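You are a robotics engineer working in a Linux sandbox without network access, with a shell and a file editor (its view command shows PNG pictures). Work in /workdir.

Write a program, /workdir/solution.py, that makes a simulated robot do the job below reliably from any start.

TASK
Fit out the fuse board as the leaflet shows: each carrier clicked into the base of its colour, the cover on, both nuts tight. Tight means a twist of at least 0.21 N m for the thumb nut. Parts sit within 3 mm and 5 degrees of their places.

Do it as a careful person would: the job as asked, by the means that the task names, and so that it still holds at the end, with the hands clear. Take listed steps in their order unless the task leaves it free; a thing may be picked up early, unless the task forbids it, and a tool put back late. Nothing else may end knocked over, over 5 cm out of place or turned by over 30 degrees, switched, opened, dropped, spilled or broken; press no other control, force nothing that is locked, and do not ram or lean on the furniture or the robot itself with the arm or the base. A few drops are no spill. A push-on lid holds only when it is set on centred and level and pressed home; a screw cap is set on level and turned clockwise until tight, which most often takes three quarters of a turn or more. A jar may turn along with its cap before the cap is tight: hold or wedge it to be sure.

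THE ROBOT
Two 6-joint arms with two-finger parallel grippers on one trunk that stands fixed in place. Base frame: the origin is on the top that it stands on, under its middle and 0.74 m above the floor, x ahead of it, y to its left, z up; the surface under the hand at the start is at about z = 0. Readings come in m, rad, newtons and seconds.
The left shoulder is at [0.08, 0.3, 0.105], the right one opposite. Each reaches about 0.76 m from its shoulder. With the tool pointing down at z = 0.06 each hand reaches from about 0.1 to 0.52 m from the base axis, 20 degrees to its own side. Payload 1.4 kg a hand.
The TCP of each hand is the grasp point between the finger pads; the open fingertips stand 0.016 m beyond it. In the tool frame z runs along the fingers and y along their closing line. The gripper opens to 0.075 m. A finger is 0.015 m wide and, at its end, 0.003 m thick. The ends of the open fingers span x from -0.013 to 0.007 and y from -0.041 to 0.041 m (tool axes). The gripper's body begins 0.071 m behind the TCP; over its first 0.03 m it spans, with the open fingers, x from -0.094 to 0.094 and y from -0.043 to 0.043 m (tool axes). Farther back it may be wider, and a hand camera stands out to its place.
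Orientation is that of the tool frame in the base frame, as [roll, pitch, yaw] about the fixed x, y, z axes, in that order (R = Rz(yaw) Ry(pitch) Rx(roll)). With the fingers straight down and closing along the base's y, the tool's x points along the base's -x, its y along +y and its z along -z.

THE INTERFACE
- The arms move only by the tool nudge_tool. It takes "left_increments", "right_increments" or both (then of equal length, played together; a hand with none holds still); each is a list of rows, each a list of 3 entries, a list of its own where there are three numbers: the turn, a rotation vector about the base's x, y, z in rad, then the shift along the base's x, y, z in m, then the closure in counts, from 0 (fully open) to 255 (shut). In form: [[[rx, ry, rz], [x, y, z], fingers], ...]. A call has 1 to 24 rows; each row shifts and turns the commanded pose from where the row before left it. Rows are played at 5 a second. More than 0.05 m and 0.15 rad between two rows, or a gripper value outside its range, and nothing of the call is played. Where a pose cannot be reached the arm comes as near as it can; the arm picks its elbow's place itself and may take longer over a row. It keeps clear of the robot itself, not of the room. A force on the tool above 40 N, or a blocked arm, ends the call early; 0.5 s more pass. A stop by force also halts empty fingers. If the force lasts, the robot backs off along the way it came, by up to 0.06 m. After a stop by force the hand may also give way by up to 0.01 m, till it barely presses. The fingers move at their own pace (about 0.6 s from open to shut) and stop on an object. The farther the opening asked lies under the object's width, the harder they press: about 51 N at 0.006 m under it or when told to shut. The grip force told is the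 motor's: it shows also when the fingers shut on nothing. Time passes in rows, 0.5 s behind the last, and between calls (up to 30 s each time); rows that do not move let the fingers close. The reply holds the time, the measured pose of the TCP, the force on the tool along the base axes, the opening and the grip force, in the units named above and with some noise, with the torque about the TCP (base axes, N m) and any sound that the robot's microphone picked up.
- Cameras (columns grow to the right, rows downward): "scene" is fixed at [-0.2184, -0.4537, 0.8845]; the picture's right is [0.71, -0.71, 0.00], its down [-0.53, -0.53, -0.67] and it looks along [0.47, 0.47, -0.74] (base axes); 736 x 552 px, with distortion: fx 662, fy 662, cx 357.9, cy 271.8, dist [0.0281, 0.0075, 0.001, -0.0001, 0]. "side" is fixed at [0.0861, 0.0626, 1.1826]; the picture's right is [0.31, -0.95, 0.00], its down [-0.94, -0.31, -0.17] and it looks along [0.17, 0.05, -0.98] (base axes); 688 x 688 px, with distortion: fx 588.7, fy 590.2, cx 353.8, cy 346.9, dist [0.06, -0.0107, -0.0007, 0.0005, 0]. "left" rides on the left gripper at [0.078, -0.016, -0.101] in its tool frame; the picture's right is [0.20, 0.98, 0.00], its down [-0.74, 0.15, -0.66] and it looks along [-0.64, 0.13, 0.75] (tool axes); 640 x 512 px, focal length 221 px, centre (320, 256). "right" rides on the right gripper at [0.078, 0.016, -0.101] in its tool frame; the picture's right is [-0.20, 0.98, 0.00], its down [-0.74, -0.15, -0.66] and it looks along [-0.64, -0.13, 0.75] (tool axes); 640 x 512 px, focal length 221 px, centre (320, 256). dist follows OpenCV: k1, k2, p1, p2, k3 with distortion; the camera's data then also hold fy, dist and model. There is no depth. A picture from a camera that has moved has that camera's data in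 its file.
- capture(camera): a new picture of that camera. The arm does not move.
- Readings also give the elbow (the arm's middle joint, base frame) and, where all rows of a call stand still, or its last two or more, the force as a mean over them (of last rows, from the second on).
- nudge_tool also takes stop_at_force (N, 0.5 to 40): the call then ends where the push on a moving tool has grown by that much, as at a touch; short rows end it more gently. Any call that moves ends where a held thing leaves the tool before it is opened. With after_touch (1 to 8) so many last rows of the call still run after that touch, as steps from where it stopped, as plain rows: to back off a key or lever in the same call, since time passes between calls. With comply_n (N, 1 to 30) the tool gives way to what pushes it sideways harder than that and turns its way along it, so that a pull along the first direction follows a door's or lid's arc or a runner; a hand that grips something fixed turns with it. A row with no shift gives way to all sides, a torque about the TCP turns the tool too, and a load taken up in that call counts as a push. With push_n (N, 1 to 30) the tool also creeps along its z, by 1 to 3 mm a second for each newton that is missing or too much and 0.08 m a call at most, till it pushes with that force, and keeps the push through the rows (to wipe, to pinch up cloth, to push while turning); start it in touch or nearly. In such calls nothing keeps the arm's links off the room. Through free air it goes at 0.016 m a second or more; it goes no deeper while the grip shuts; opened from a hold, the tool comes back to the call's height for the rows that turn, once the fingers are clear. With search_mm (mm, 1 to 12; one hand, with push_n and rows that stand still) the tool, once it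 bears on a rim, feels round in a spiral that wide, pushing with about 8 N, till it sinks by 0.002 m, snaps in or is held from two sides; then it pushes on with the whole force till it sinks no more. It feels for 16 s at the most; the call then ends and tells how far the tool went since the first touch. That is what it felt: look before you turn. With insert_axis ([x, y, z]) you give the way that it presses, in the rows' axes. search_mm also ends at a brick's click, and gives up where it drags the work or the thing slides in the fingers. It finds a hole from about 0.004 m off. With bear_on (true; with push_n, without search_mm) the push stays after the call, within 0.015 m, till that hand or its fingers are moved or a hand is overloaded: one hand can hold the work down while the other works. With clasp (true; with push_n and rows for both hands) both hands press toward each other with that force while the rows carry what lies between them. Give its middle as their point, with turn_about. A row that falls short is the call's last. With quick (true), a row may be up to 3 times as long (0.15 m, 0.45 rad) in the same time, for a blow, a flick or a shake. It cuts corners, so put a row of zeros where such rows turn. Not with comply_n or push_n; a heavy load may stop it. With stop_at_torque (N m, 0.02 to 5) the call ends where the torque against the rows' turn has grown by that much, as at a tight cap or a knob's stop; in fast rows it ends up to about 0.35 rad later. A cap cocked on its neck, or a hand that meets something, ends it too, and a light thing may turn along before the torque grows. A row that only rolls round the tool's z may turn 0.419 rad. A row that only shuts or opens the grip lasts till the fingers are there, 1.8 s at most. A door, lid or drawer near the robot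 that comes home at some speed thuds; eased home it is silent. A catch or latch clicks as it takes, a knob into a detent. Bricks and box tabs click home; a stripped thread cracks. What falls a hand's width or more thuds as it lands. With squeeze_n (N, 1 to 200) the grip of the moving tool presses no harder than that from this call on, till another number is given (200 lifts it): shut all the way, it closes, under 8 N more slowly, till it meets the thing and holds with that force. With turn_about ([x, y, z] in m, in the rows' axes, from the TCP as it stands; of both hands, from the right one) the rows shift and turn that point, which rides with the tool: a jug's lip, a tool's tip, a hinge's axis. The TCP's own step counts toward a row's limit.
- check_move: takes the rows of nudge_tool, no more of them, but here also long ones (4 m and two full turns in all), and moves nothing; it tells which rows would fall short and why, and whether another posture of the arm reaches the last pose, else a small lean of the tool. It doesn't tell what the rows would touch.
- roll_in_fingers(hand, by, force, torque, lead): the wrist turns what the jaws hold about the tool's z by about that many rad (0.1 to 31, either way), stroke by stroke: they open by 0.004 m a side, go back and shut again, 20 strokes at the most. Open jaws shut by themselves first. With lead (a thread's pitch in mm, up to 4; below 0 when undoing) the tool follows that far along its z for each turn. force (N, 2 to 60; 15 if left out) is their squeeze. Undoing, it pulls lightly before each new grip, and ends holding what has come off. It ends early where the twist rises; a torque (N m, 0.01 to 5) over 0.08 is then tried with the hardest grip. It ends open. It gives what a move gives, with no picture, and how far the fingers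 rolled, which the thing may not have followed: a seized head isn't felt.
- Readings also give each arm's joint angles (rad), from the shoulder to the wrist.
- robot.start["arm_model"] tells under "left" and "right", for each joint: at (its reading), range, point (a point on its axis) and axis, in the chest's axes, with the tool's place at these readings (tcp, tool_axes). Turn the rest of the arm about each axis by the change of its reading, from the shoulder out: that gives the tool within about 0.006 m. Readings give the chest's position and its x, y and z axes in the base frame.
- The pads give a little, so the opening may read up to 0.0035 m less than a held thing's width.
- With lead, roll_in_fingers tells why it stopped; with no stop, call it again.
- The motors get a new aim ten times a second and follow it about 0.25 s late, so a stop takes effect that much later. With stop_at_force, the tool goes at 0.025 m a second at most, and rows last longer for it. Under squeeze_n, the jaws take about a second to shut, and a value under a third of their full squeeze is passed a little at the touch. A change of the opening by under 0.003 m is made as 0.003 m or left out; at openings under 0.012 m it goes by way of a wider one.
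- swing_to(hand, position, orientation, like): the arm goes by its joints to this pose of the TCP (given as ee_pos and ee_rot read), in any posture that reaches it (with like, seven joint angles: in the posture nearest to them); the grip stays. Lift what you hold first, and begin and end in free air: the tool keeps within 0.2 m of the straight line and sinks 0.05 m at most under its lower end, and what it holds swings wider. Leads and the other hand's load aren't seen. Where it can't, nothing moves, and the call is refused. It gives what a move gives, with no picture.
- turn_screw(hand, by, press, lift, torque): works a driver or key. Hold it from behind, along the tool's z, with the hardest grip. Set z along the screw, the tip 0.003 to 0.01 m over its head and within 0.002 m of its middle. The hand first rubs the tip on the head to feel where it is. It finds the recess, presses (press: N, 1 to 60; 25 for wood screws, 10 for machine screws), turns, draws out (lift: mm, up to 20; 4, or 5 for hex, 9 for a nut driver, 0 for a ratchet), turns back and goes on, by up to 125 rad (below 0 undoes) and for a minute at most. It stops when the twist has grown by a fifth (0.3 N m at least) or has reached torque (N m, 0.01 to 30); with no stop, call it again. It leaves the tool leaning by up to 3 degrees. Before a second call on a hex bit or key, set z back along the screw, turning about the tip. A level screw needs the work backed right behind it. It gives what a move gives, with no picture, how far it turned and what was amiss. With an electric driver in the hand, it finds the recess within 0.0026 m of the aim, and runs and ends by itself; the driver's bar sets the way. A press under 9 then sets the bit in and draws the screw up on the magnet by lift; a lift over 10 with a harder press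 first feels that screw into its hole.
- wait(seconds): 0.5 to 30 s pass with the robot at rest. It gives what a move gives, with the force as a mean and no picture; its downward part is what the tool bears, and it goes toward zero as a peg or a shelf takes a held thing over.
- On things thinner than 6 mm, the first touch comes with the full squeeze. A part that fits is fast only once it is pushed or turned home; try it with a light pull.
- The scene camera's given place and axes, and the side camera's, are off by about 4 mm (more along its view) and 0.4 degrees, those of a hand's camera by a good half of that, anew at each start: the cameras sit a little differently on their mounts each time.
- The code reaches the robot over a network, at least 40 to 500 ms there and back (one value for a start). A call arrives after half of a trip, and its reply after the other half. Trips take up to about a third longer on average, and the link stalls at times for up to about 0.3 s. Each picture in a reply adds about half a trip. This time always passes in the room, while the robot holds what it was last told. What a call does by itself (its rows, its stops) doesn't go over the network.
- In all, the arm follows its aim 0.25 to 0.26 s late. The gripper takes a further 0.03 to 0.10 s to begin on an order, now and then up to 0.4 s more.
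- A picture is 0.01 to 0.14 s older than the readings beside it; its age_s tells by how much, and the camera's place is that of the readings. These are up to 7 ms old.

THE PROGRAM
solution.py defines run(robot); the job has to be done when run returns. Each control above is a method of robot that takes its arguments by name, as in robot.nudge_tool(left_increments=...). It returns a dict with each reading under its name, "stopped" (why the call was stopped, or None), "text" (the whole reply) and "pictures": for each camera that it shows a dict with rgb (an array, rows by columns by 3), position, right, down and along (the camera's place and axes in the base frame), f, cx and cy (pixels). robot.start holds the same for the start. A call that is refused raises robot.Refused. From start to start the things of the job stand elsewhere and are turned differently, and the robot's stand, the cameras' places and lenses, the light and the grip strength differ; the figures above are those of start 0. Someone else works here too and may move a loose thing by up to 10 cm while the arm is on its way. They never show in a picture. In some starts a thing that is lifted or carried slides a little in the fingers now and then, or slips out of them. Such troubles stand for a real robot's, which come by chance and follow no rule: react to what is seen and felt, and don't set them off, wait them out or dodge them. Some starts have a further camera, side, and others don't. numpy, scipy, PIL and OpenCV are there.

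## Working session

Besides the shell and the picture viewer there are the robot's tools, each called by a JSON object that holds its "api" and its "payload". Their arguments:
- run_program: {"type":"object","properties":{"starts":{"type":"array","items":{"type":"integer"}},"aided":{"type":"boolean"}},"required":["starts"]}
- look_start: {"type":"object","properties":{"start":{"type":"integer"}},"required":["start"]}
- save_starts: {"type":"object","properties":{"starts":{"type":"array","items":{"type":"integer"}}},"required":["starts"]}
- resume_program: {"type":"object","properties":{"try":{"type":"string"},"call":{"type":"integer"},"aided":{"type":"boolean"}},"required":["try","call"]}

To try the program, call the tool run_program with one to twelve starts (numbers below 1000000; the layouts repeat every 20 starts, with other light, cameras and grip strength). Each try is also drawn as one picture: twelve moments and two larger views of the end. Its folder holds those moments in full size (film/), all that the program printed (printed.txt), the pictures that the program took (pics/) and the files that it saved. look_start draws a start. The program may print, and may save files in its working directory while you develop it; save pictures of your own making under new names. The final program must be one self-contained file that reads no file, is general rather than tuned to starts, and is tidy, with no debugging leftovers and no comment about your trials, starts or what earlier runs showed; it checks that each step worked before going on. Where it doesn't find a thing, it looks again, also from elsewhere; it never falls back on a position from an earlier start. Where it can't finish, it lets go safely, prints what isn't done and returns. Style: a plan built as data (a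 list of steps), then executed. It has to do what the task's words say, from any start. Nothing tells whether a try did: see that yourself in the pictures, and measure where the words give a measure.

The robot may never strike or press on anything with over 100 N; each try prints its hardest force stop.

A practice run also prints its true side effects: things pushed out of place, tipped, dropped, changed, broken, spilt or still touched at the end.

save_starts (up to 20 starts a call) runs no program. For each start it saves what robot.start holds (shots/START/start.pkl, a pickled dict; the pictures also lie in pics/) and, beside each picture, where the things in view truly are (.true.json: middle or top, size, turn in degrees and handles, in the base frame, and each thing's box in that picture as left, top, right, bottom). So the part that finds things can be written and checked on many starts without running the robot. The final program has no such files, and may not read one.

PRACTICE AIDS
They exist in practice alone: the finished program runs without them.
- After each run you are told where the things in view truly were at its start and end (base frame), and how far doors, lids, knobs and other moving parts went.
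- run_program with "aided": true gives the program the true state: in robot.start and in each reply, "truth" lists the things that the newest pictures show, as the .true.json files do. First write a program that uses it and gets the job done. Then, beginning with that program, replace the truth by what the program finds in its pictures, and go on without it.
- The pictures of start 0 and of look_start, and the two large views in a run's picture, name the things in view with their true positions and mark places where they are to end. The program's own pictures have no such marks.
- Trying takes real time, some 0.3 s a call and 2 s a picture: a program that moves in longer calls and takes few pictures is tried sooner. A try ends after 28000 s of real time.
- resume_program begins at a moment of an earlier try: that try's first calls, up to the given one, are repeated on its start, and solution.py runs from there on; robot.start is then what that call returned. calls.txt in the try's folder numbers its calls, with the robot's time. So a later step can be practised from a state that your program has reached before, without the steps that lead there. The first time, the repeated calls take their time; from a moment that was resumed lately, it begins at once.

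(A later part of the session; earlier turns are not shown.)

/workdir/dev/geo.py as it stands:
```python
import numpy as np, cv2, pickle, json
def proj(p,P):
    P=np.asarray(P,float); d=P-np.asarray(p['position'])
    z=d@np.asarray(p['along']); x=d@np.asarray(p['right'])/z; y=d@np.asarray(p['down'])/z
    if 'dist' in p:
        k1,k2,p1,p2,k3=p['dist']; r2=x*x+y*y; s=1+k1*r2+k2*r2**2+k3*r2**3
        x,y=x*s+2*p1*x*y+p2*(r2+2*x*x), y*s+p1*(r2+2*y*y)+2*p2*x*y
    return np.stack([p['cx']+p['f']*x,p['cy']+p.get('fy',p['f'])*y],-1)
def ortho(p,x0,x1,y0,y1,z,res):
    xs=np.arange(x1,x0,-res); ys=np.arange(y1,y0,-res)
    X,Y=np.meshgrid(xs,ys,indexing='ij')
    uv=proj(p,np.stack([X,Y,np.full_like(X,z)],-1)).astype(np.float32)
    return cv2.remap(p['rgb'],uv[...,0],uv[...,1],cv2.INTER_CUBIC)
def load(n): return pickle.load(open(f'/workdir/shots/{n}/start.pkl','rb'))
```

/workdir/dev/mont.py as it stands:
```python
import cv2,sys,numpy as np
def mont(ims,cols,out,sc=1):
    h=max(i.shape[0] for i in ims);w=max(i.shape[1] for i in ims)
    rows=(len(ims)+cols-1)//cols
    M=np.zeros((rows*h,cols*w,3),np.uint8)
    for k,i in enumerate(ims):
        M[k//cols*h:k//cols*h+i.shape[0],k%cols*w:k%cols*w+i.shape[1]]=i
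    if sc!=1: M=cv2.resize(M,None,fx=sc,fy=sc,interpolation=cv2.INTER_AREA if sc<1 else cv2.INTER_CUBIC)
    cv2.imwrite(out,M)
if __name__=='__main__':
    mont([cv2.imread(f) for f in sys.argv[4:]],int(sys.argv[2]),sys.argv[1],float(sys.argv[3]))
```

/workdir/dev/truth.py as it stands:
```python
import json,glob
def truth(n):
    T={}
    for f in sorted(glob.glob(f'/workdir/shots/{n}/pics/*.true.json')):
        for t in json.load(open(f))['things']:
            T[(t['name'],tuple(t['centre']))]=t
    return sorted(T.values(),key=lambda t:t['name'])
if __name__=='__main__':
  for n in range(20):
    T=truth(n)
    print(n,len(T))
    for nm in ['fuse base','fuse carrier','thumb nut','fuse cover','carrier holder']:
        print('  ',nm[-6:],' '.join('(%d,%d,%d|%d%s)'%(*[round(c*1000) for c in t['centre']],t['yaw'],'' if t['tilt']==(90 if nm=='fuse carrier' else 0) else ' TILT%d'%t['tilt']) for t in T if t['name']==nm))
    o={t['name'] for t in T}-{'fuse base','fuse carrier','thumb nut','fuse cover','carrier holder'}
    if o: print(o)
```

{"api": "run_program", "payload": {"starts": [0]}}

```text
start 0: the program ran to its end; ended at 44 s after 44 calls; force stops 0; side effects: none; picture: runs/002_start0/film.png
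truly, at the start (base frame, m): fuse base middle [0.328, 0.2, 0.012], turned -174.0 degrees; fuse base middle [0.317, 0.031, 0.012], turned 106.0 degrees; fuse base middle [0.258, 0.14, 0.012], turned 115.0 degrees; fuse base middle [0.465, 0.286, 0.012], turned 13.0 degrees; fuse base middle [0.227, 0.194, 0.012], turned 94.0 degrees; fuse base middle [0.263, 0.279, 0.012], turned 80.0 degrees; fuse cover middle [0.346, 0.507, 0.032], turned 164.0 degrees; fuse carrier middle [0.189, -0.115, 0.011], turned 2.0 degrees; fuse carrier middle [0.313, -0.052, 0.011], turned -38.0 degrees; fuse carrier middle [0.225, -0.043, 0.011], turned 3.0 degrees; fuse carrier middle [0.184, 0.104, 0.011], turned 55.0 degrees; fuse carrier middle [0.354, -0.403, 0.011], turned 87.0 degrees; fuse carrier middle [0.139, -0.042, 0.011], turned -41.0 degrees; thumb nut middle [0.191, -0.318, 0.008], turned 20.0 degrees; thumb nut middle [0.121, -0.183, 0.008], turned 101.0 degrees; carrier holder middle [0.375, -0.235, 0.01], turned -90.0 degrees
truly, at the end (base frame, m): fuse base middle [0.328, 0.2, 0.012], turned -174.0 degrees; fuse base middle [0.317, 0.031, 0.012], turned 106.0 degrees; fuse base middle [0.258, 0.14, 0.012], turned 115.0 degrees; fuse base middle [0.465, 0.286, 0.012], turned 13.0 degrees; fuse base middle [0.227, 0.194, 0.012], turned 94.0 degrees; fuse base middle [0.263, 0.279, 0.012], turned 80.0 degrees; fuse cover middle [0.346, 0.507, 0.032], turned 164.0 degrees; fuse carrier middle [0.189, -0.115, 0.011], turned 2.0 degrees; fuse carrier middle [0.313, -0.052, 0.011], turned -38.0 degrees; fuse carrier middle [0.225, -0.043, 0.011], turned 3.0 degrees; fuse carrier middle [0.184, 0.104, 0.011], turned 55.0 degrees; fuse carrier middle [0.354, -0.403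, 0.011], turned 87.0 degrees; fuse carrier middle [0.139, -0.042, 0.011], turned -41.0 degrees; thumb nut middle [0.191, -0.318, 0.008], turned 20.0 degrees; thumb nut middle [0.121, -0.183, 0.008], turned 101.0 degrees; carrier holder middle [0.375, -0.235, 0.01], turned -90.0 degrees
.7  0.2] F [0.4, -0.1, -0.8] T [0.01, 0.02, 0.02] w 0.0 35.4 None [] 0.7s
grip right t 9.9 p [ 0.4596 -0.0217  0.0814] err mm [-0.4 -1.7 -3.6] deg [-0.1  0.7  0.2] F [1.6, 0.4, -0.3] T [0.01, 0.04, 0.03] w 0.075 0.1 None [] 0.8s
 right t 11.1 p [ 0.4052 -0.0177  0.1354] err mm [ 5.2  2.3 -4.6] deg [0.3 0.  0.5] F [4.2, 3.1, 1.5] T [0.06, -0.05, 0.02] w 0.075 0.0 None [] 0.8s
 right t 12.8 p [ 0.3023 -0.0522  0.0575] err mm [ 2.3 -2.2 -2.5] deg [-1.1  0.8  0.2] F [2.9, 4.2, 0.2] T [-0.05, 0.04, 0.05] w 0.075 0.0 None [] 1.0s
 right t 14.1 p [ 0.2411 -0.081   0.0595] err mm [ 1.1 -1.  -0.5] deg [-0.7  0.8  0.1] F [3.8, 2.8, 1.1] T [-0.02, 0.04, 0.04] w 0.075 0.1 None [] 0.7s
 right t 16.6 p [ 0.2413 -0.0808  0.0593] err mm [ 1.3 -0.8 -0.7] deg [-0.7  0.1 -0.7] F [1.5, 1.7, 0.5] T [0.04, 0.02, -0.04] w 0.075 0.1 None [] 2.6s
 right t 19.2 p [ 0.3808 -0.2323  0.0709] err mm [0.8 2.7 0.9] deg [ 0.4 -0.6  0.7] F [-0.6, -0.8, 0.0] T [-0.08, -0.03, 0.04] w 0.075 0.2 None [] 2.8s
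 right t 21.1 p [ 0.234  -0.3019  0.0626] err mm [44.  16.1  2.6] deg [-0.3 -0.7 -0.4] F [2.4, 1.5, 0.9] T [-0.07, -0.04, -0.02] w 0.075 0.0 None [] 2.1s
 right t 23.1 p [ 0.3373 -0.2345  0.1403] err mm [37.3 15.5  0.3] deg [ 0.7 -0.3  0.2] F [-3.8, -0.5, -3.2] T [0.05, -0.05, 0.01] w 0.075 0.1 None [] 1.3s
 left t 25.0 p [0.3511 0.448  0.1368] err mm [ 1.1 -2.  -3.2] deg [-0.6  0.9 -0.6] F [1.3, 0.8, 0.8] T [-0.03, 0.03, -0.01] w 0.075 0.0 None [] 1.2s
 left t 26.6 p [0.3518 0.4873 0.1078] err mm [ 1.8 -2.7 -2.2] deg [-1.   0.8 -0.9] F [1.2, 0.5, 0.2] T [-0.08, 0.03, -0.05] w 0.075 0.0 None [] 0.9s
 left t 29.4 p [0.3989 0.2532 0.1493] err mm [-1.1  3.2 -0.7] deg [ 0.4 -0.8  1. ] F [-4.7, 1.6, -2.5] T [-0.05, -0.06, 0.02] w 0.075 0.0 None [] 1.8s
 left t 31.0 p [0.4544 0.1221 0.1109] err mm [-5.6  2.1  0.9] deg [-0.   0.6 -0.4] F [-5.4, 3.8, -2.9] T [-0.04, 0.04, -0.09] w 0.075 0.0 None [] 1.1s
 left t 33.1 p [0.3987 0.0585 0.2151] err mm [-1.3 -1.5 -4.9] deg [0.2 0.7 0.1] F [1.9, -0.6, 1.4] T [0.0, 0.06, -0.06] w 0.075 0.1 None [] 1.2s
 left t 36.1 p [ 0.2994 -0.0003  0.1982] err mm [-0.6 -0.3 -1.8] deg [-0.1  0.   0.6] F [-2.1, 1.3, -1.0] T [0.0, 0.0, 0.08] w 0.075 0.0 None [] 1.8s
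 right t 39.2 p [ 0.3403 -0.2362  0.1405] err mm [40.3 13.8  0.5] deg [-0.2 -0.3 -0.7] F [1.1, 0.6, -0.1] T [-0.05, -0.02, -0.03] w 0.075 0.1 None [] 2.3s
 right t 44.2 p [ 0.3396 -0.2314  0.1401] err mm [39.6 18.6  0.1] deg [ 0.4 -0.1  0.7] F [-1.8, 1.0, -1.1] T [-0.01, -0.07, 0.01] w 0.075 0.0 None [] 2.6s
```

```bash
cd /workdir/runs/002_start0; ls . pics film; head -c 3500 printed.txt; head -20 calls.txt; cd pics; python3 /workdir/dev/mont.py /workdir/dev/m1.png 3 1 $(ls *.png | grep -v 000_ | head -12)
```

```text
.:
calls.txt
film
film.png
log.pkl
pics
printed.txt
solution.py

film:
00_0s.png
01_6s.png
02_7s.png
03_13s.png
04_19s.png
05_25s.png
06_25s.png
07_31s.png
08_36s.png
09_36s.png
10_44s.png
11_44s.png

pics:
000_left.json
000_left.png
000_right.json
000_right.png
000_scene.json
000_scene.png
000_side.json
000_side.png
004_right.json
004_right.png
006_right.json
006_right.png
009_right.json
009_right.png
011_right.json
011_right.png
012_scene.json
012_scene.png
014_right.json
014_right.png
017_right.json
017_right.png
020_right.json
020_right.png
022_right.json
022_right.png
024_right.json
024_right.png
027_right.json
027_right.png
029_right.json
029_right.png
033_left.json
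033_left.png
035_left.json
035_left.png
039_left.json
039_left.png
041_left.json
041_left.png
044_left.json
044_left.png
045_scene.json
045_scene.png
047_left.json
047_left.png
048_right.json
048_right.png
051_left.json
051_left.png
grip right t 0.8 p [ 0.396  -0.2948  0.1243] err mm [0.  0.3 0. ] deg [-0.   0.   0.1] F [-0.4, 0.2, -0.6] T [0.01, 0.04, -0.01] w 0.075 0.1 None [] 1.0s
t: 0.8
left_ee_pos: [0.3978, 0.295, 0.1187]
left_ee_rot: [-3.129, -0.009, -3.138]
left_contact_force: [0.4, -1.5, 0.5]
left_mean force: [-0.28, -0.16, -0.07]
left_ft_torque: [0.02, 0.0, -0.01]
left_width: 0.075
left_gripper_force: 0.1
left_joint angles: [0.007, 0.438, 0.0, 1.316, 1.396, 1.559, 0.012]
left_elbow: [0.192, 0.2991, 0.344]
right_ee_pos: [0.396, -0.2948, 0.1243]
right_ee_rot: [3.133, -0.028, 3.14]
right_contact_force: [-0.4, 0.2, -0.6]
right_mean force: [-0.06, -0.03, 0.16]
right_ft_torque: [0.01, 0.04, -0.01]
right_width: 0.075
right_gripper_force: 0.1
right_joint angles: [0.009, 0.454, 0.0, 1.276, 1.442, 1.562, 0.01]
right_elbow: [0.1959, -0.2989, 0.3418]
right joints allow a turn about the tool's z of: [2.094, -2.094]
chest position: [-0.0002, 0.0001, 0.1052]
chest axes: [[1.0, 0.0, 0.0], [0.0, 1.0, 0.0], [0.0, 0.0, 1.0]]
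dict_keys(['stopped', 'text', 't', 'left_ee_pos', 'left_ee_rot', 'left_contact_force', 'left_mean force', 'left_ft_torque', 'left_width', 'left_gripper_force', 'left_joint angles', 'left_elbow', 'right_ee_pos', 'right_ee_rot', 'right_contact_force', 'right_mean force', 'right_ft_torque', 'right_width', 'right_gripper_force', 'right_joint angles', 'right_elbow', "right joints allow a turn about the tool's z of", 'chest position', 'chest axes', 'pictures'])
grip right t 1.6 p [ 0.396  -0.2948  0.1243] err mm [0.  0.3 0. ] deg [-0.   0.   0.1] F [0.4, 0.3, 0.2] T [0.01, -0.05, 0.0] w 0.075 0.0 None [] 0.9s
grip right t 2.4 p [ 0.396  -0.2948  0.1243] err mm [0.  0.3 0. ] deg [-0.   0.   0.1] F [-0.3, 0.4, 0.5] T [0.0, 0.03, 0.0] w 0.075 0.0 None [] 0.9s
taken dict_keys(['stopped', 'text', 'taken', 'pictures']) 0.7160935401916504
 right t 4.6 p [ 0.3959 -0.1038  0.1607] err mm [-4.1 -3.8  0.7] deg [0.  1.  0.5] F [-4.3, -4.3, -4.2] T [0.02, 0.01, 0.0] w 0.075 0.1 None [] 1.3s
 right t 6.1 p [ 0.4578 -0.0246  0.1228] err mm [-2.2 -4.6  2.8] deg [-0.   0.6  0.2] F [1.7, 1.3, 1.1] T [-0.05, 0.12, 0.03] w 0.075 0.0 None [] 0.8s
 right t 7.2 p [ 0.4596 -0.0229  0.0814] err mm [-0.4 -2.9 -3.6] deg [-0.2  0.8  0.2] F [4.0, 2.3, 1.7] T [-0.05, 0.04, 0.05] w 0.075 0.1 None [] 0.6s
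grip right t 8.6 p [ 0.4597 -0.0218  0.0814] err mm [-0.3 -1.8 -3.6] deg [-0.1  0.7  0.2] F [0.4, -0.1, -0.8] T [0.01, 0.02, 0.02] w 0.0 35.4 None [] 0.7s
grip right t 9.9 p [ 0.4596 -0.0217  0.0814] err mm [-0.4 -1.7 -3.6] deg [-0.1  0.7  0.2] F [1.6, 0.4, -0.3] T [0.01, 0.04, 0.03] w 0.075 0.1 None [] 0.8s
 right t 11.1 p [ 0.4052 -0.0177  0.1354] err mm [ 5.2  2.3 -4.6] deg [0.3 0.  0.5] F [4.2, 3.1, 1.5] T [0.06, -0.05, 0.02] w 0.075 0.0 None [] 0.8s
 right t 12.8 p [ 0.3023 -0.0522  0.0575] err mm [ 2.3 -2.2 -2.5] deg [-1.1  0.8  0.2] F [2.9, 4.2, 0.2] T [-0.05, 0.04, 0.05] w 0.075 0.0 None [] 1.0s
 right t 14.1 p [ 0.2411 -0.081   0.0595] err mm [ 1.1 -1.  -0.5] deg [-0.7  0.8  0.1] F [3.8, 2.8, 1.1] T [-0.02, 0.04, 0.04] w 0.075 0.1 None [] 0.7s
 right t 16.6 p [ 0.2413 -0.0808  0.0593] err mm [ 1.3 -0.8 -0.7] deg [-0.7  0.1 -0.7] F [1.5, 1.7, 0.5] T [0.04, 0.02, -0.04] w 0.075 0.1 None [] 2.6s
 right t 19.2 p [ 0.3808 -0.2323  0.0709] err mm [0.8 2.7 0.9] deg [ 0.4 -0.6  0.7] F [-0.6, -0.8, 0.0] T [-0.08, -0.03, 0.04] w 0.075 0.2 None [] 2.8s
 right t 21.1 p [ 0.234  -0.3019  0.0626] err mm [44.  16.1  2.6] deg [-0.3 -0.7 -0.4] F [2.4, 1.5, 0.9] T [-0.07, -0.04, -0.02] w 0.075 0.0 N1 0.8 s nudge_tool
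2 1.6 s nudge_tool
3 2.4 s nudge_tool
4 2.4 s capture
5 4.6 s nudge_tool
6 4.6 s capture
7 6.1 s nudge_tool
8 6.2 s capture
9 7.2 s nudge_tool
10 7.3 s capture
11 7.4 s capture
12 8.6 s nudge_tool
13 8.7 s capture
14 9.9 s nudge_tool
15 11.1 s nudge_tool
16 11.2 s capture
17 12.8 s nudge_tool
18 12.9 s capture
19 14.1 s nudge_tool
20 14.2 s capture
```

View /workdir/dev/m1.png

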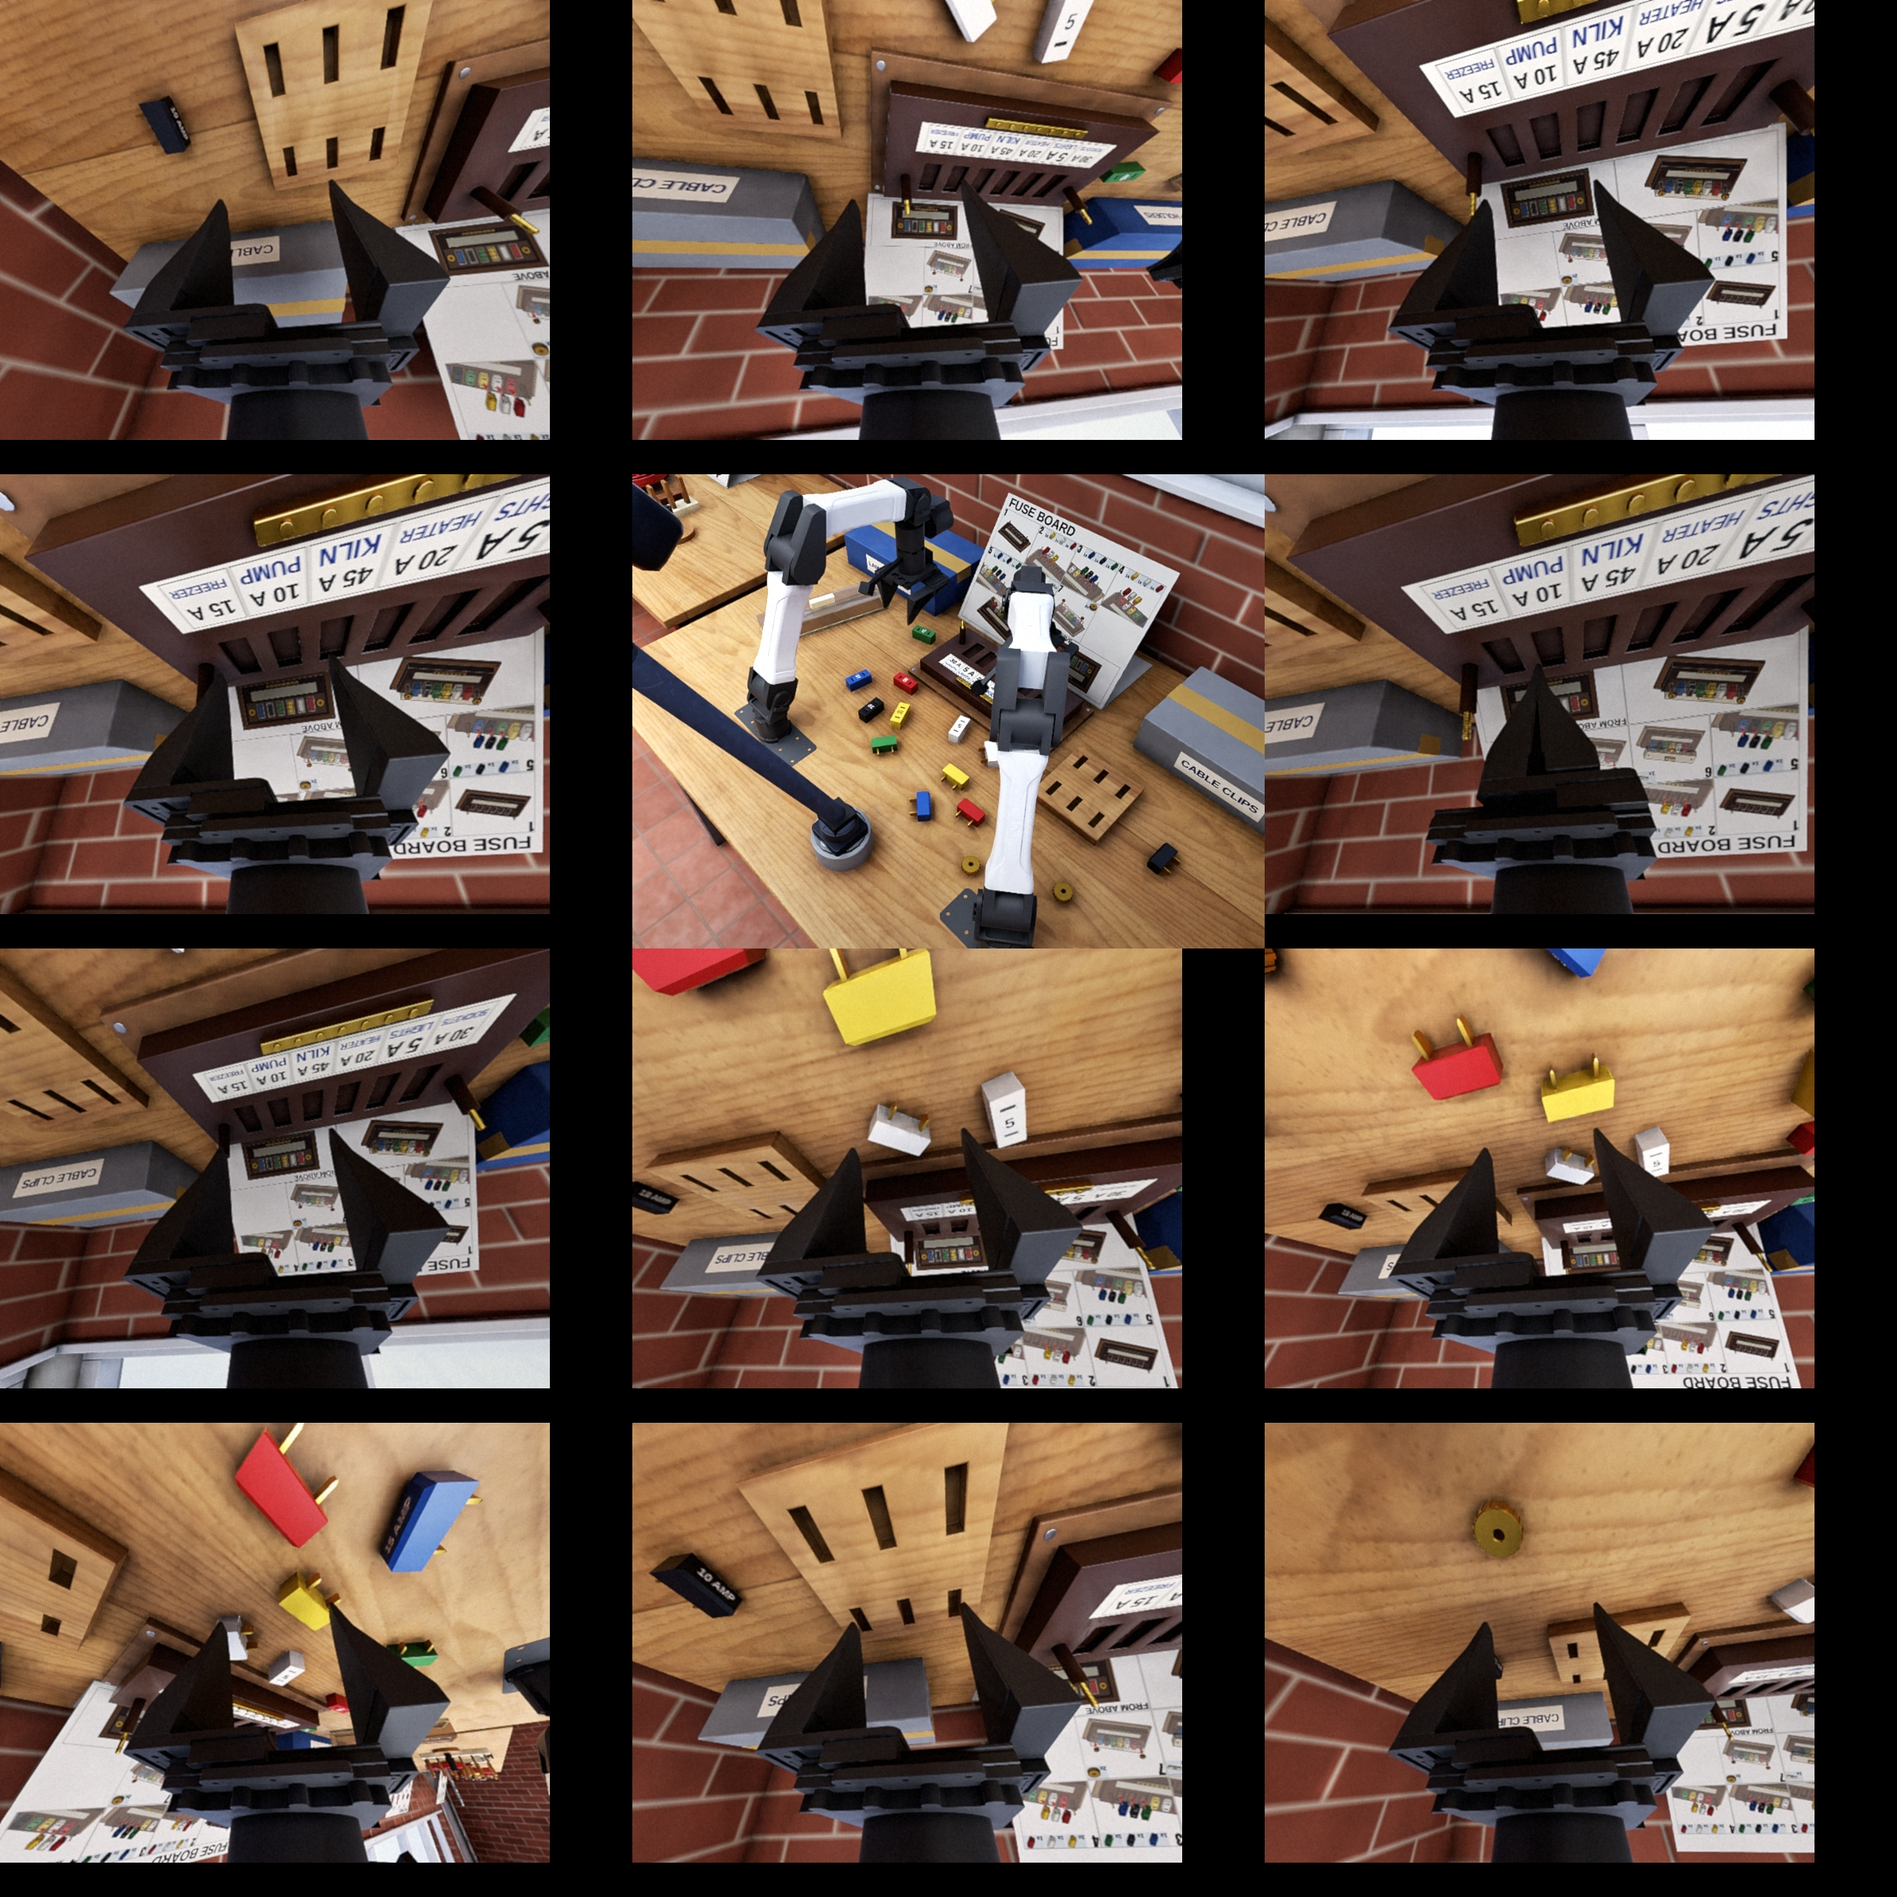

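```bash
cd /workdir/runs/002_start0; python3 -c "
import pickle
L=pickle.load(open('log.pkl','rb'))
for i,(n,k,r,c) in enumerate(L):
    extra=[l for l in r['text'].split('\n') if not l.startswith(('left_','right_','chest','t:','taken','right joints','left joints'))]
    if extra: print(i,n,extra)
"; cd pics; python3 /workdir/dev/mont.py /workdir/dev/m1.png 3 1 033_left.png 035_left.png 039_left.png 041_left.png 044_left.png 047_left.png 048_right.png 051_left.png 045_scene.png
```

```text
24 nudge_tool ["right hand out of reach, approached as far as the arm can: row 6 (row 6: the arm would meet the robot's body; short by 0.012 m and 0.0 rad)"]
```

View /workdir/dev/m1.png

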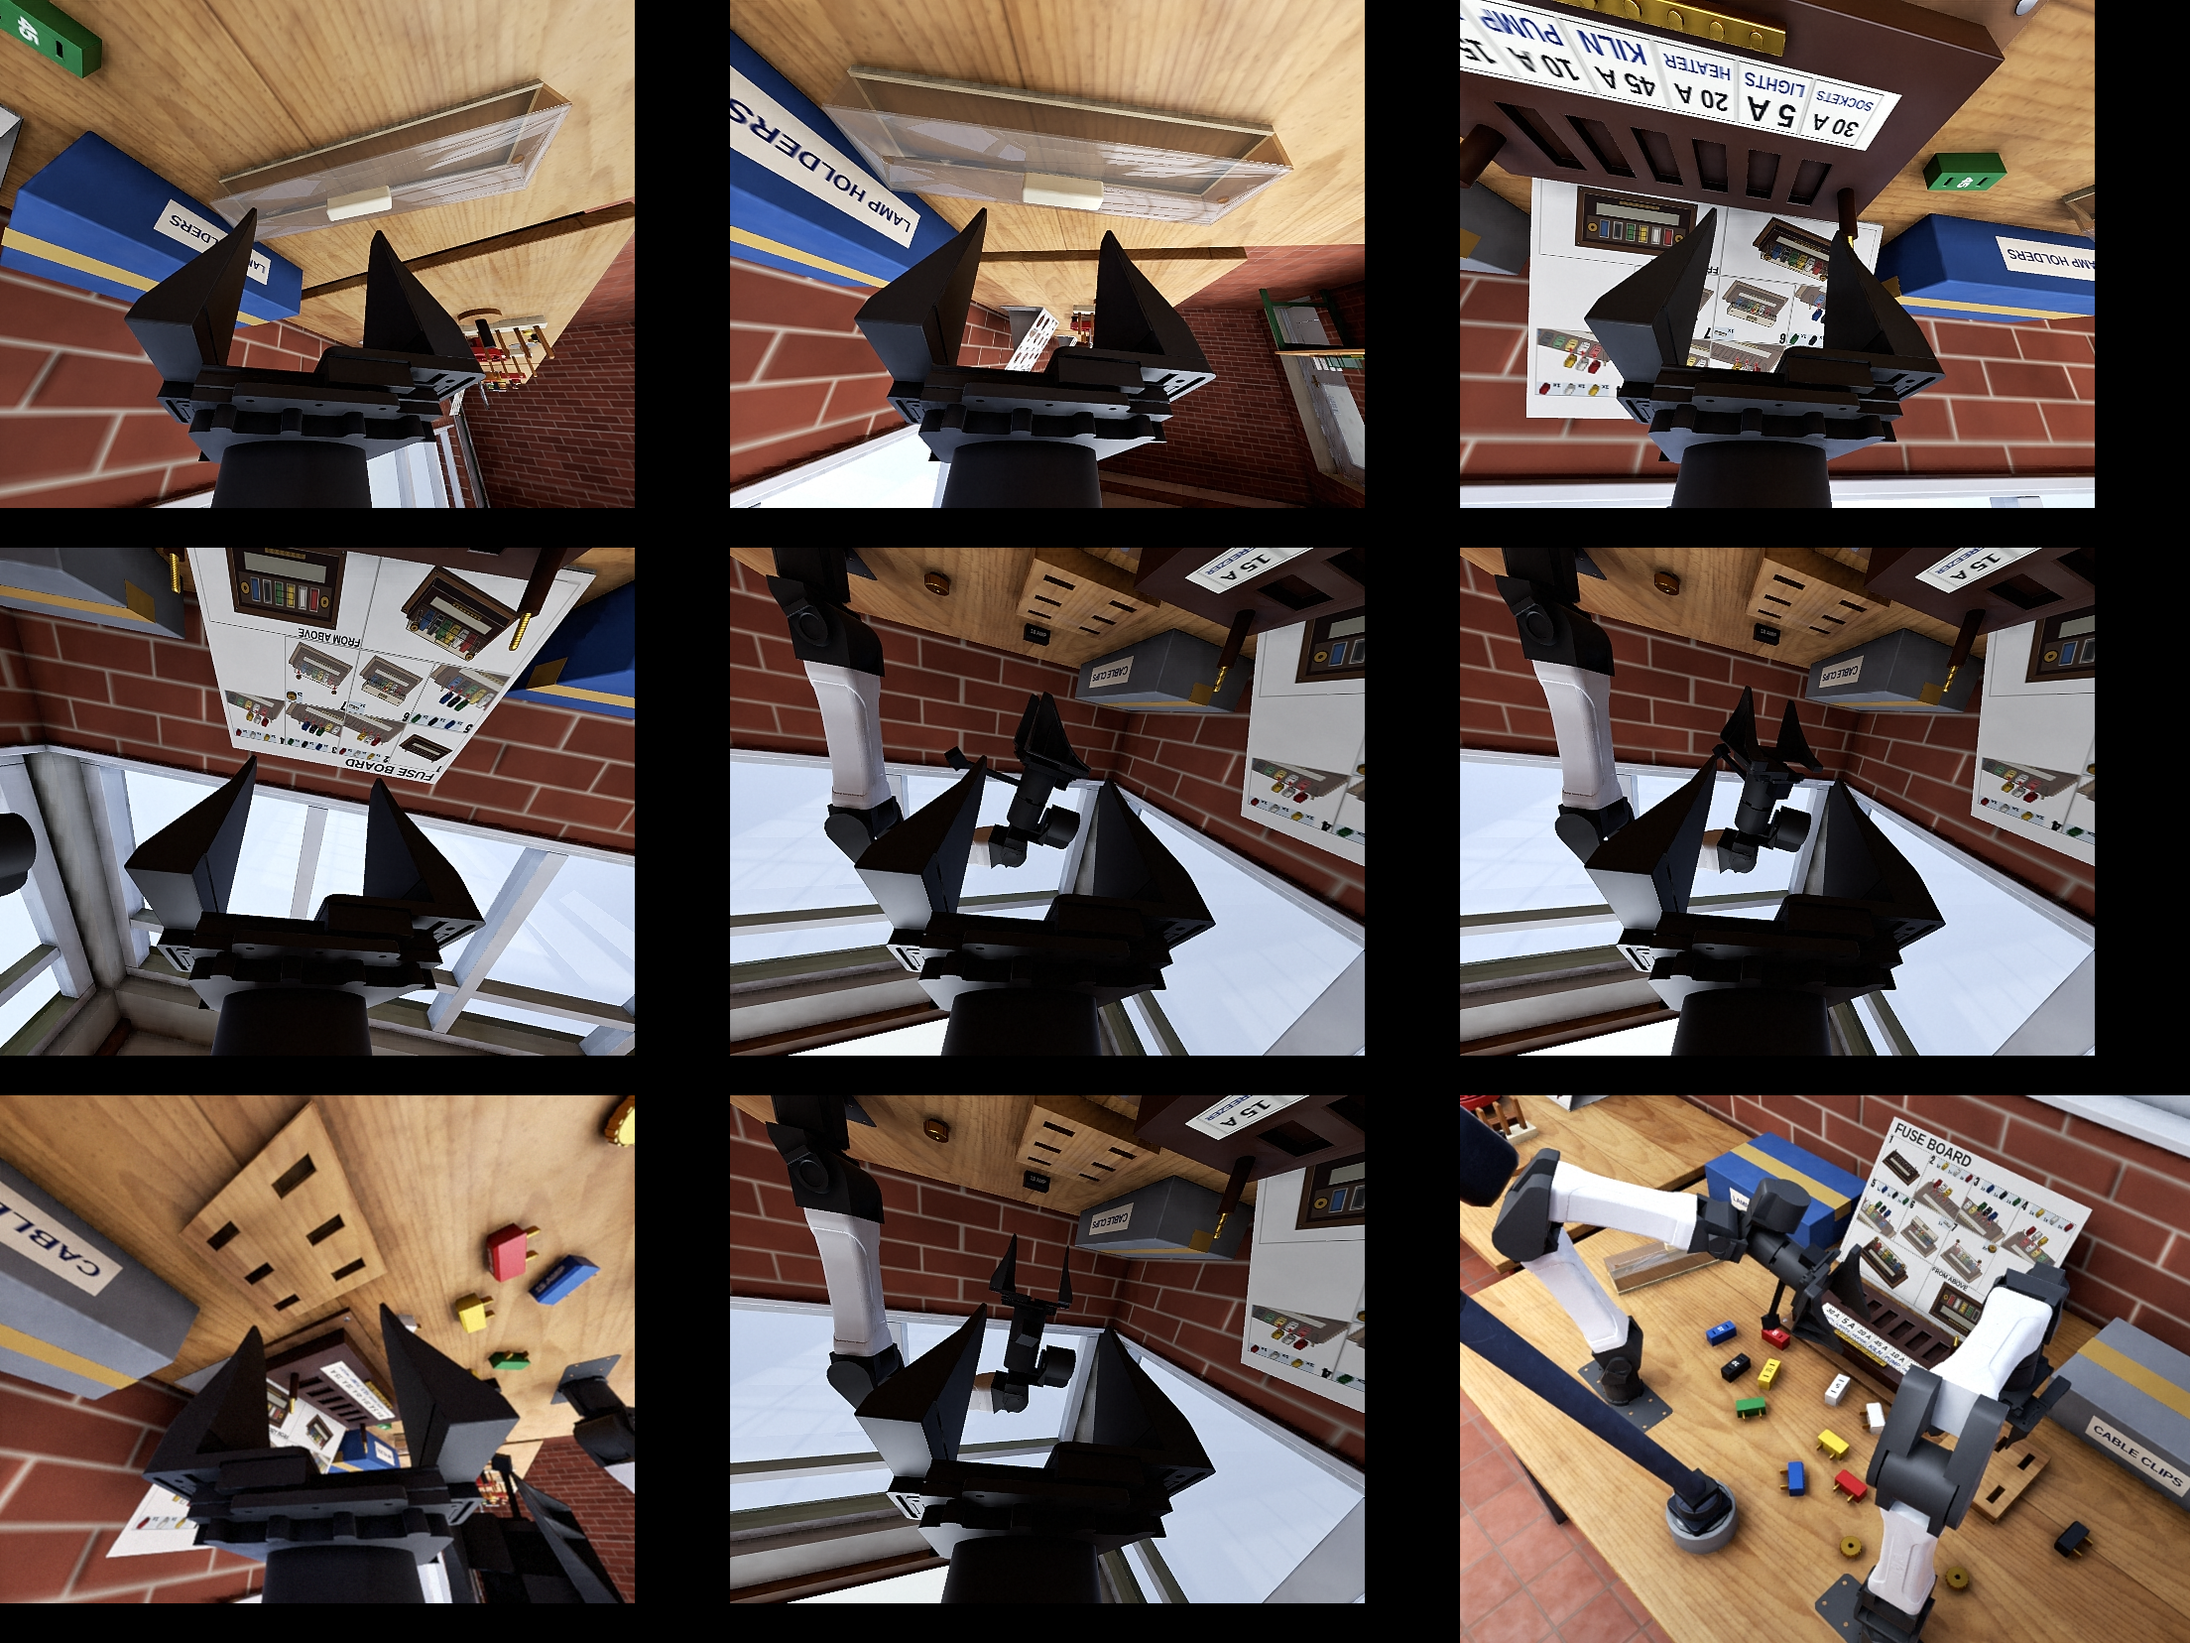

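```bash
cd /workdir/runs/002_start0/pics; cat > /workdir/dev/crop.py <<'E'
import cv2,sys,numpy as np
from mont import mont
def crop(f,x,y,w,h,sc,gam=1.0):
    i=cv2.imread(f)[y:y+h,x:x+w]; i=(255*(i/255.)**gam).astype(np.uint8)
    return cv2.resize(i,None,fx=sc,fy=sc,interpolation=cv2.INTER_CUBIC)
E
PYTHONPATH=/workdir/dev python3 -c "
from crop import *
mont([crop('039_left.png',220,60,260,200,3,0.6),crop('022_right.png',210,0,350,200,2.2,0.8),crop('039_left.png',450,130,120,90,6),crop('020_right.png',160,60,260,160,3)],2,'/workdir/dev/c.png')"
```

```text
Traceback (most recent call last):
  File "<string>", line 2, in <module>
    from crop import *
  File "/workdir/dev/crop.py", line 1, in <module>
    import cv2,sys,numpy as np
ModuleNotFoundError: No module named 'cv2'
```

View /workdir/dev/c.png

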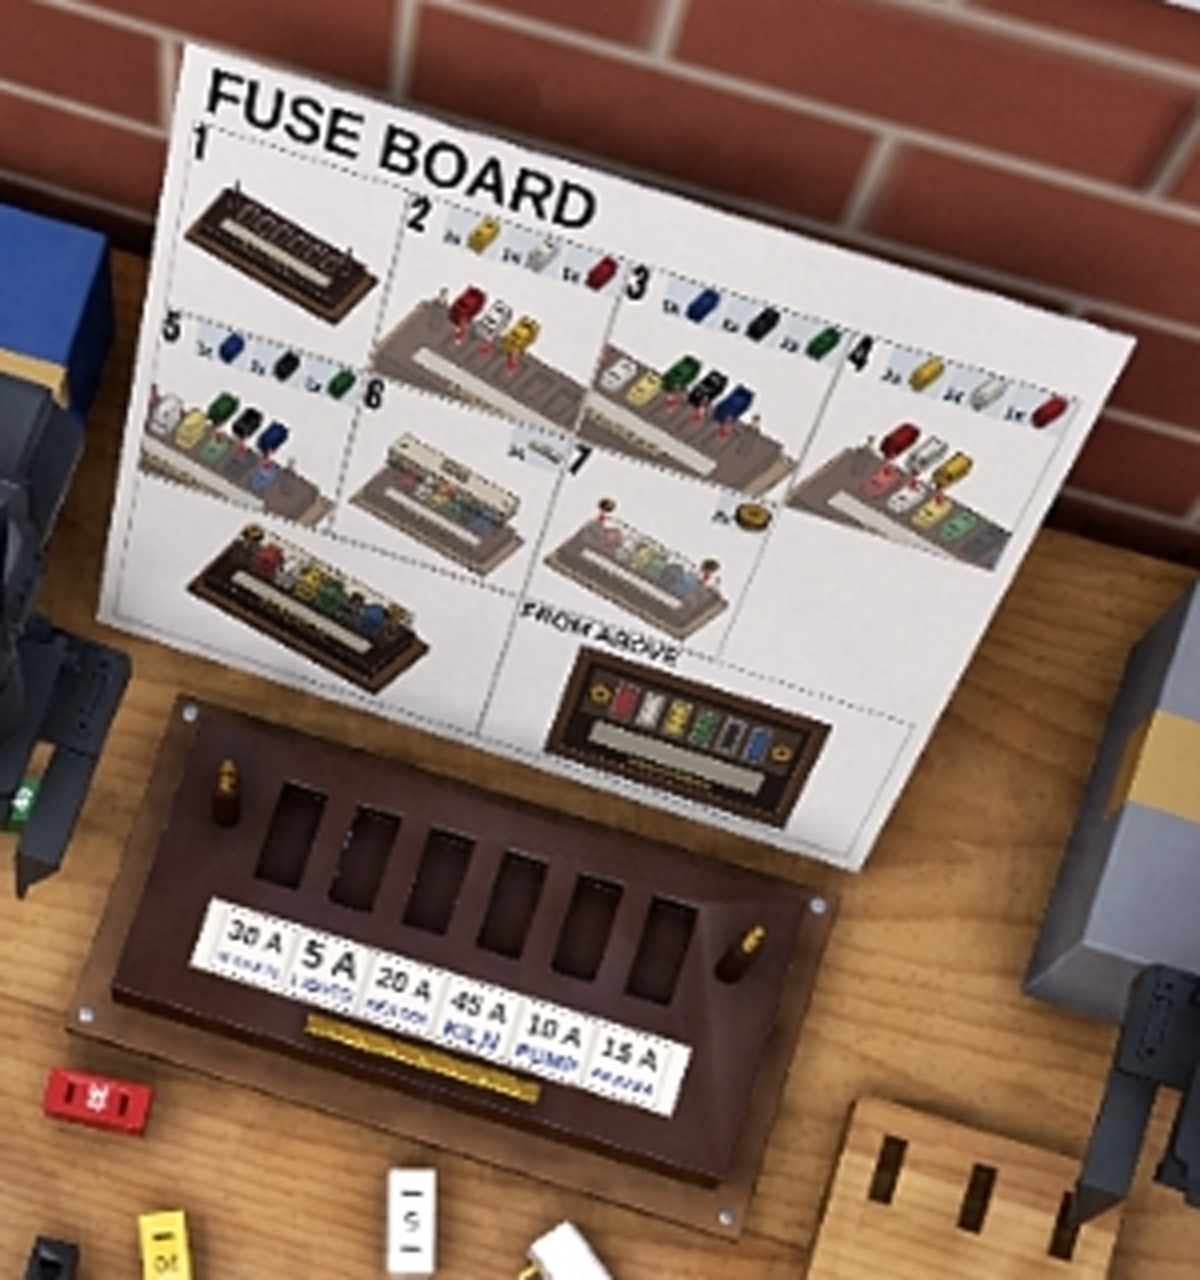

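```bash
cd /workdir/dev; python3 -c "
from crop import *
d='../runs/002_start0/pics/'
mont([crop(d+'039_left.png',220,60,260,200,3,0.6),crop(d+'022_right.png',210,0,350,200,2.2,0.8),crop(d+'039_left.png',450,130,120,90,6),crop(d+'020_right.png',160,60,260,160,3)],2,'c.png')"
```

```text
(no output)
```

View /workdir/dev/c.png

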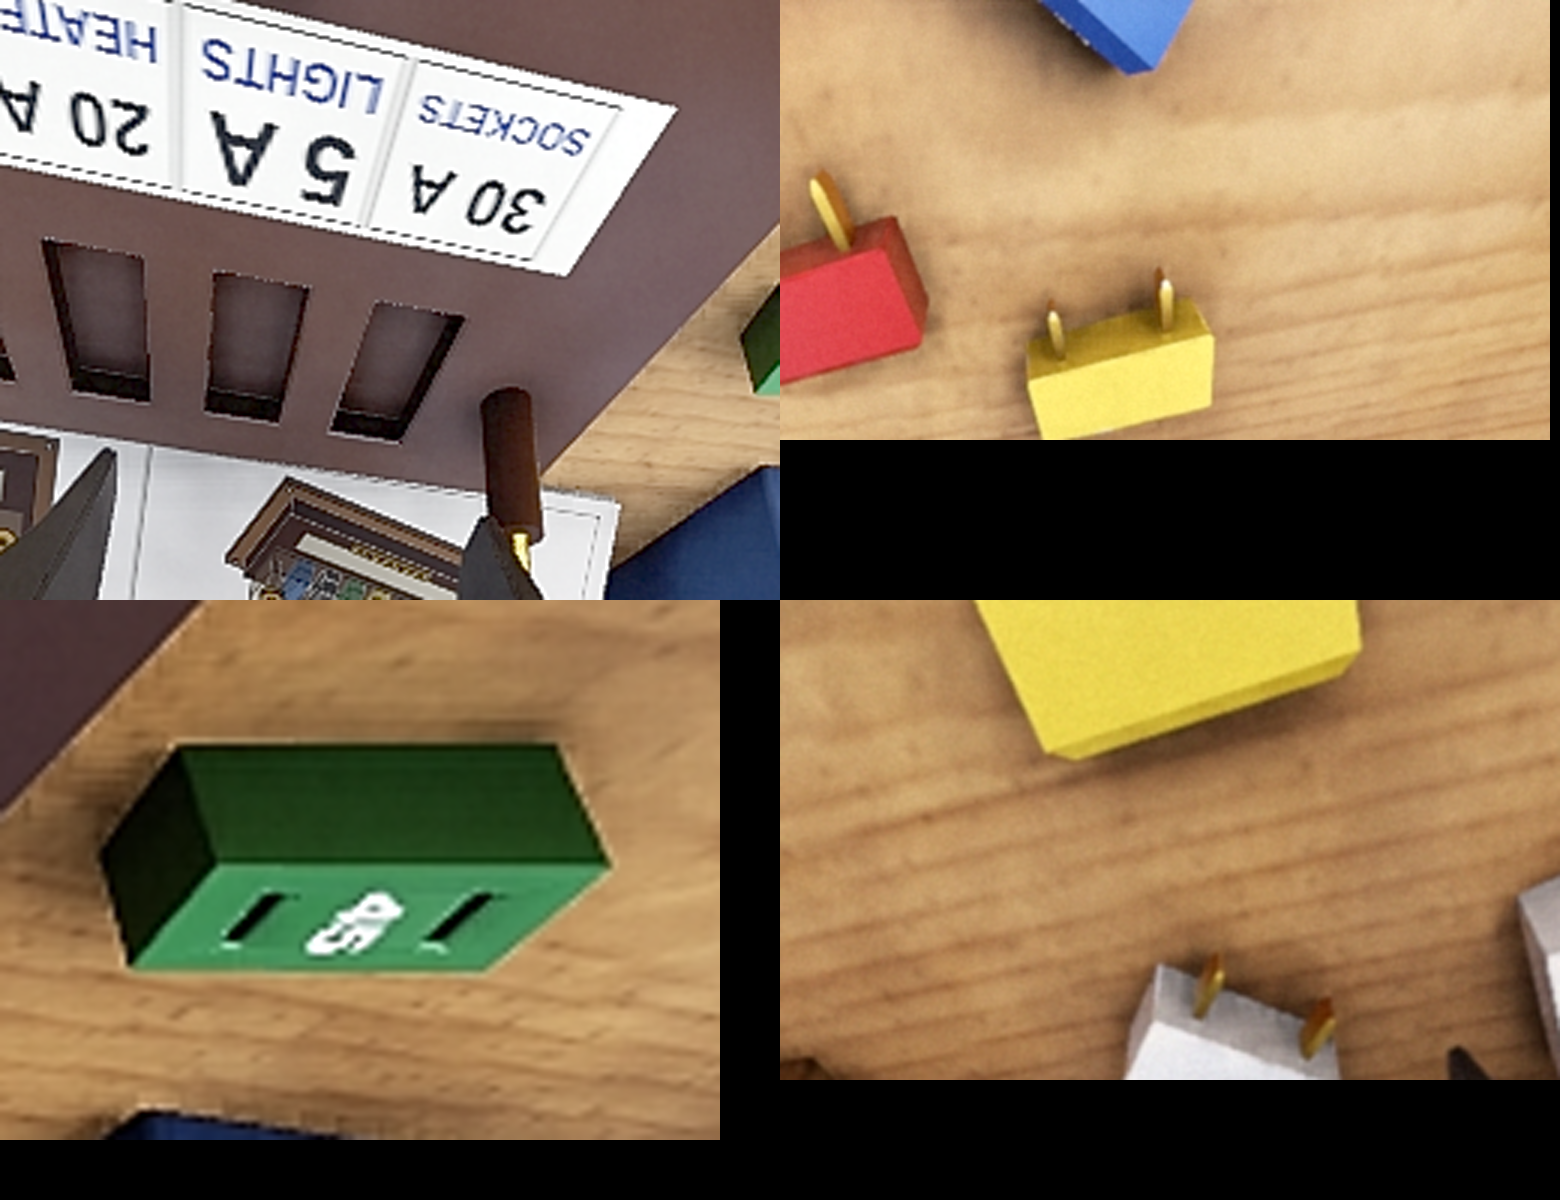

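```bash
cd /workdir/dev; cat > ef.py <<'E'
import numpy as np, cv2, pickle, json
from kin import *
from scipy.optimize import least_squares
np.set_printoptions(precision=4,suppress=True,linewidth=170)
class V:
    def __init__(s,p):
        s.p=p; s.rgb=p['rgb']; s.img=s.rgb.astype(np.float32)
        R=np.array([p['right'],p['down'],p['along']]).T; u,_,vt=np.linalg.svd(R); s.R=u@vt; s.t=np.array(p['position'],float)
        s.R0=s.R.copy(); s.t0=s.t.copy(); s.f=np.array([p['f'],p.get('fy',p['f'])]); s.c=np.array([p['cx'],p['cy']])-0.5; s.dist=p.get('dist')
    def proj(s,P,R=None,t=None):
        R=s.R if R is None else R; t=s.t if t is None else t
        d=(P-t)@R; z=np.maximum(d[...,2],1e-4); x,y=d[...,0]/z,d[...,1]/z
        if s.dist is not None:
            k1,k2,p1,p2,k3=s.dist; r2=np.minimum(x*x+y*y,2); g=1+k1*r2+k2*r2**2+k3*r2**3
            x,y=x*g+2*p1*x*y+p2*(r2+2*x*x), y*g+p1*(r2+2*y*y)+2*p2*x*y
        return np.stack([x,y],-1)*s.f+s.c
    def ray(s,uv):
        x=(np.asarray(uv,float)-s.c)/s.f
        if s.dist is not None: x=cv2.undistortPoints(x.reshape(-1,1,2),np.eye(3),np.array(s.dist,float)).reshape(x.shape)
        return np.concatenate([x,np.ones_like(x[...,:1])],-1)@s.R.T
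    def onz(s,uv,z):
        d=s.ray(uv); return s.t+d*((z-s.t[2])/d[...,2:])
    def ortho(s,x0,x1,y0,y1,z,res):
        X,Y=np.meshgrid(np.arange(x1,x0,-res),np.arange(y1,y0,-res),indexing='ij')
        uv=s.proj(np.stack([X,Y,np.full_like(X,z)],-1)).astype(np.float32)
        return cv2.remap(s.rgb,uv[...,0],uv[...,1],cv2.INTER_CUBIC)
def views(run):
    L=pickle.load(open(f'/workdir/runs/{run}/log.pkl','rb')); out=[]; last=None
    for n,k,r,c in L:
        if 'left_ee_pos' in r: last=r
        for cam,p in r['pictures'].items():
            v=V(p); v.cam=cam; v.rd=last; v.cmd=c; out.append(v)
    return out
def draw(v,segs,sc=2,col=(0,255,0),im=None):
    if im is None: im=cv2.resize(v.rgb[...,::-1],None,fx=sc,fy=sc,interpolation=cv2.INTER_CUBIC)
    for a,b in segs:
        P=np.linspace(a,b,12); ok=((P-v.t)@v.R[:,2])>0.01
        uv=(v.proj(P[ok])+0.5)*sc-0.5
        if len(uv)>1: cv2.polylines(im,[np.round(uv*16).astype(np.int32)],False,col,1,cv2.LINE_AA,4)
    return im
E
cat > sfm.py <<'E'
# bundle adjustment of start 0's hand pictures on natural features, board plane and table
from ef import *
from mont import mont
vs=views('002_start0')
print([(i,v.cam) for i,v in enumerate(vs)])
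from geo import load
import truth
ims=[]
for n in (0,4,16,17):
    s=load(n); v=V(s['pictures']['side']); h=[t for t in truth.truth(n) if t['name']=='carrier holder'][0]['centre']
    ims.append(v.ortho(h[0]-0.04,h[0]+0.2,h[1]+0.085,h[1]+0.485,0.03,0.0005)[...,::-1])
mont(ims,2,'c.png')
E
python3 sfm.py
```

```text
[(0, 'right'), (1, 'right'), (2, 'right'), (3, 'right'), (4, 'scene'), (5, 'right'), (6, 'right'), (7, 'right'), (8, 'right'), (9, 'right'), (10, 'right'), (11, 'right'), (12, 'left'), (13, 'left'), (14, 'left'), (15, 'left'), (16, 'left'), (17, 'scene'), (18, 'left'), (19, 'right'), (20, 'left')]
```

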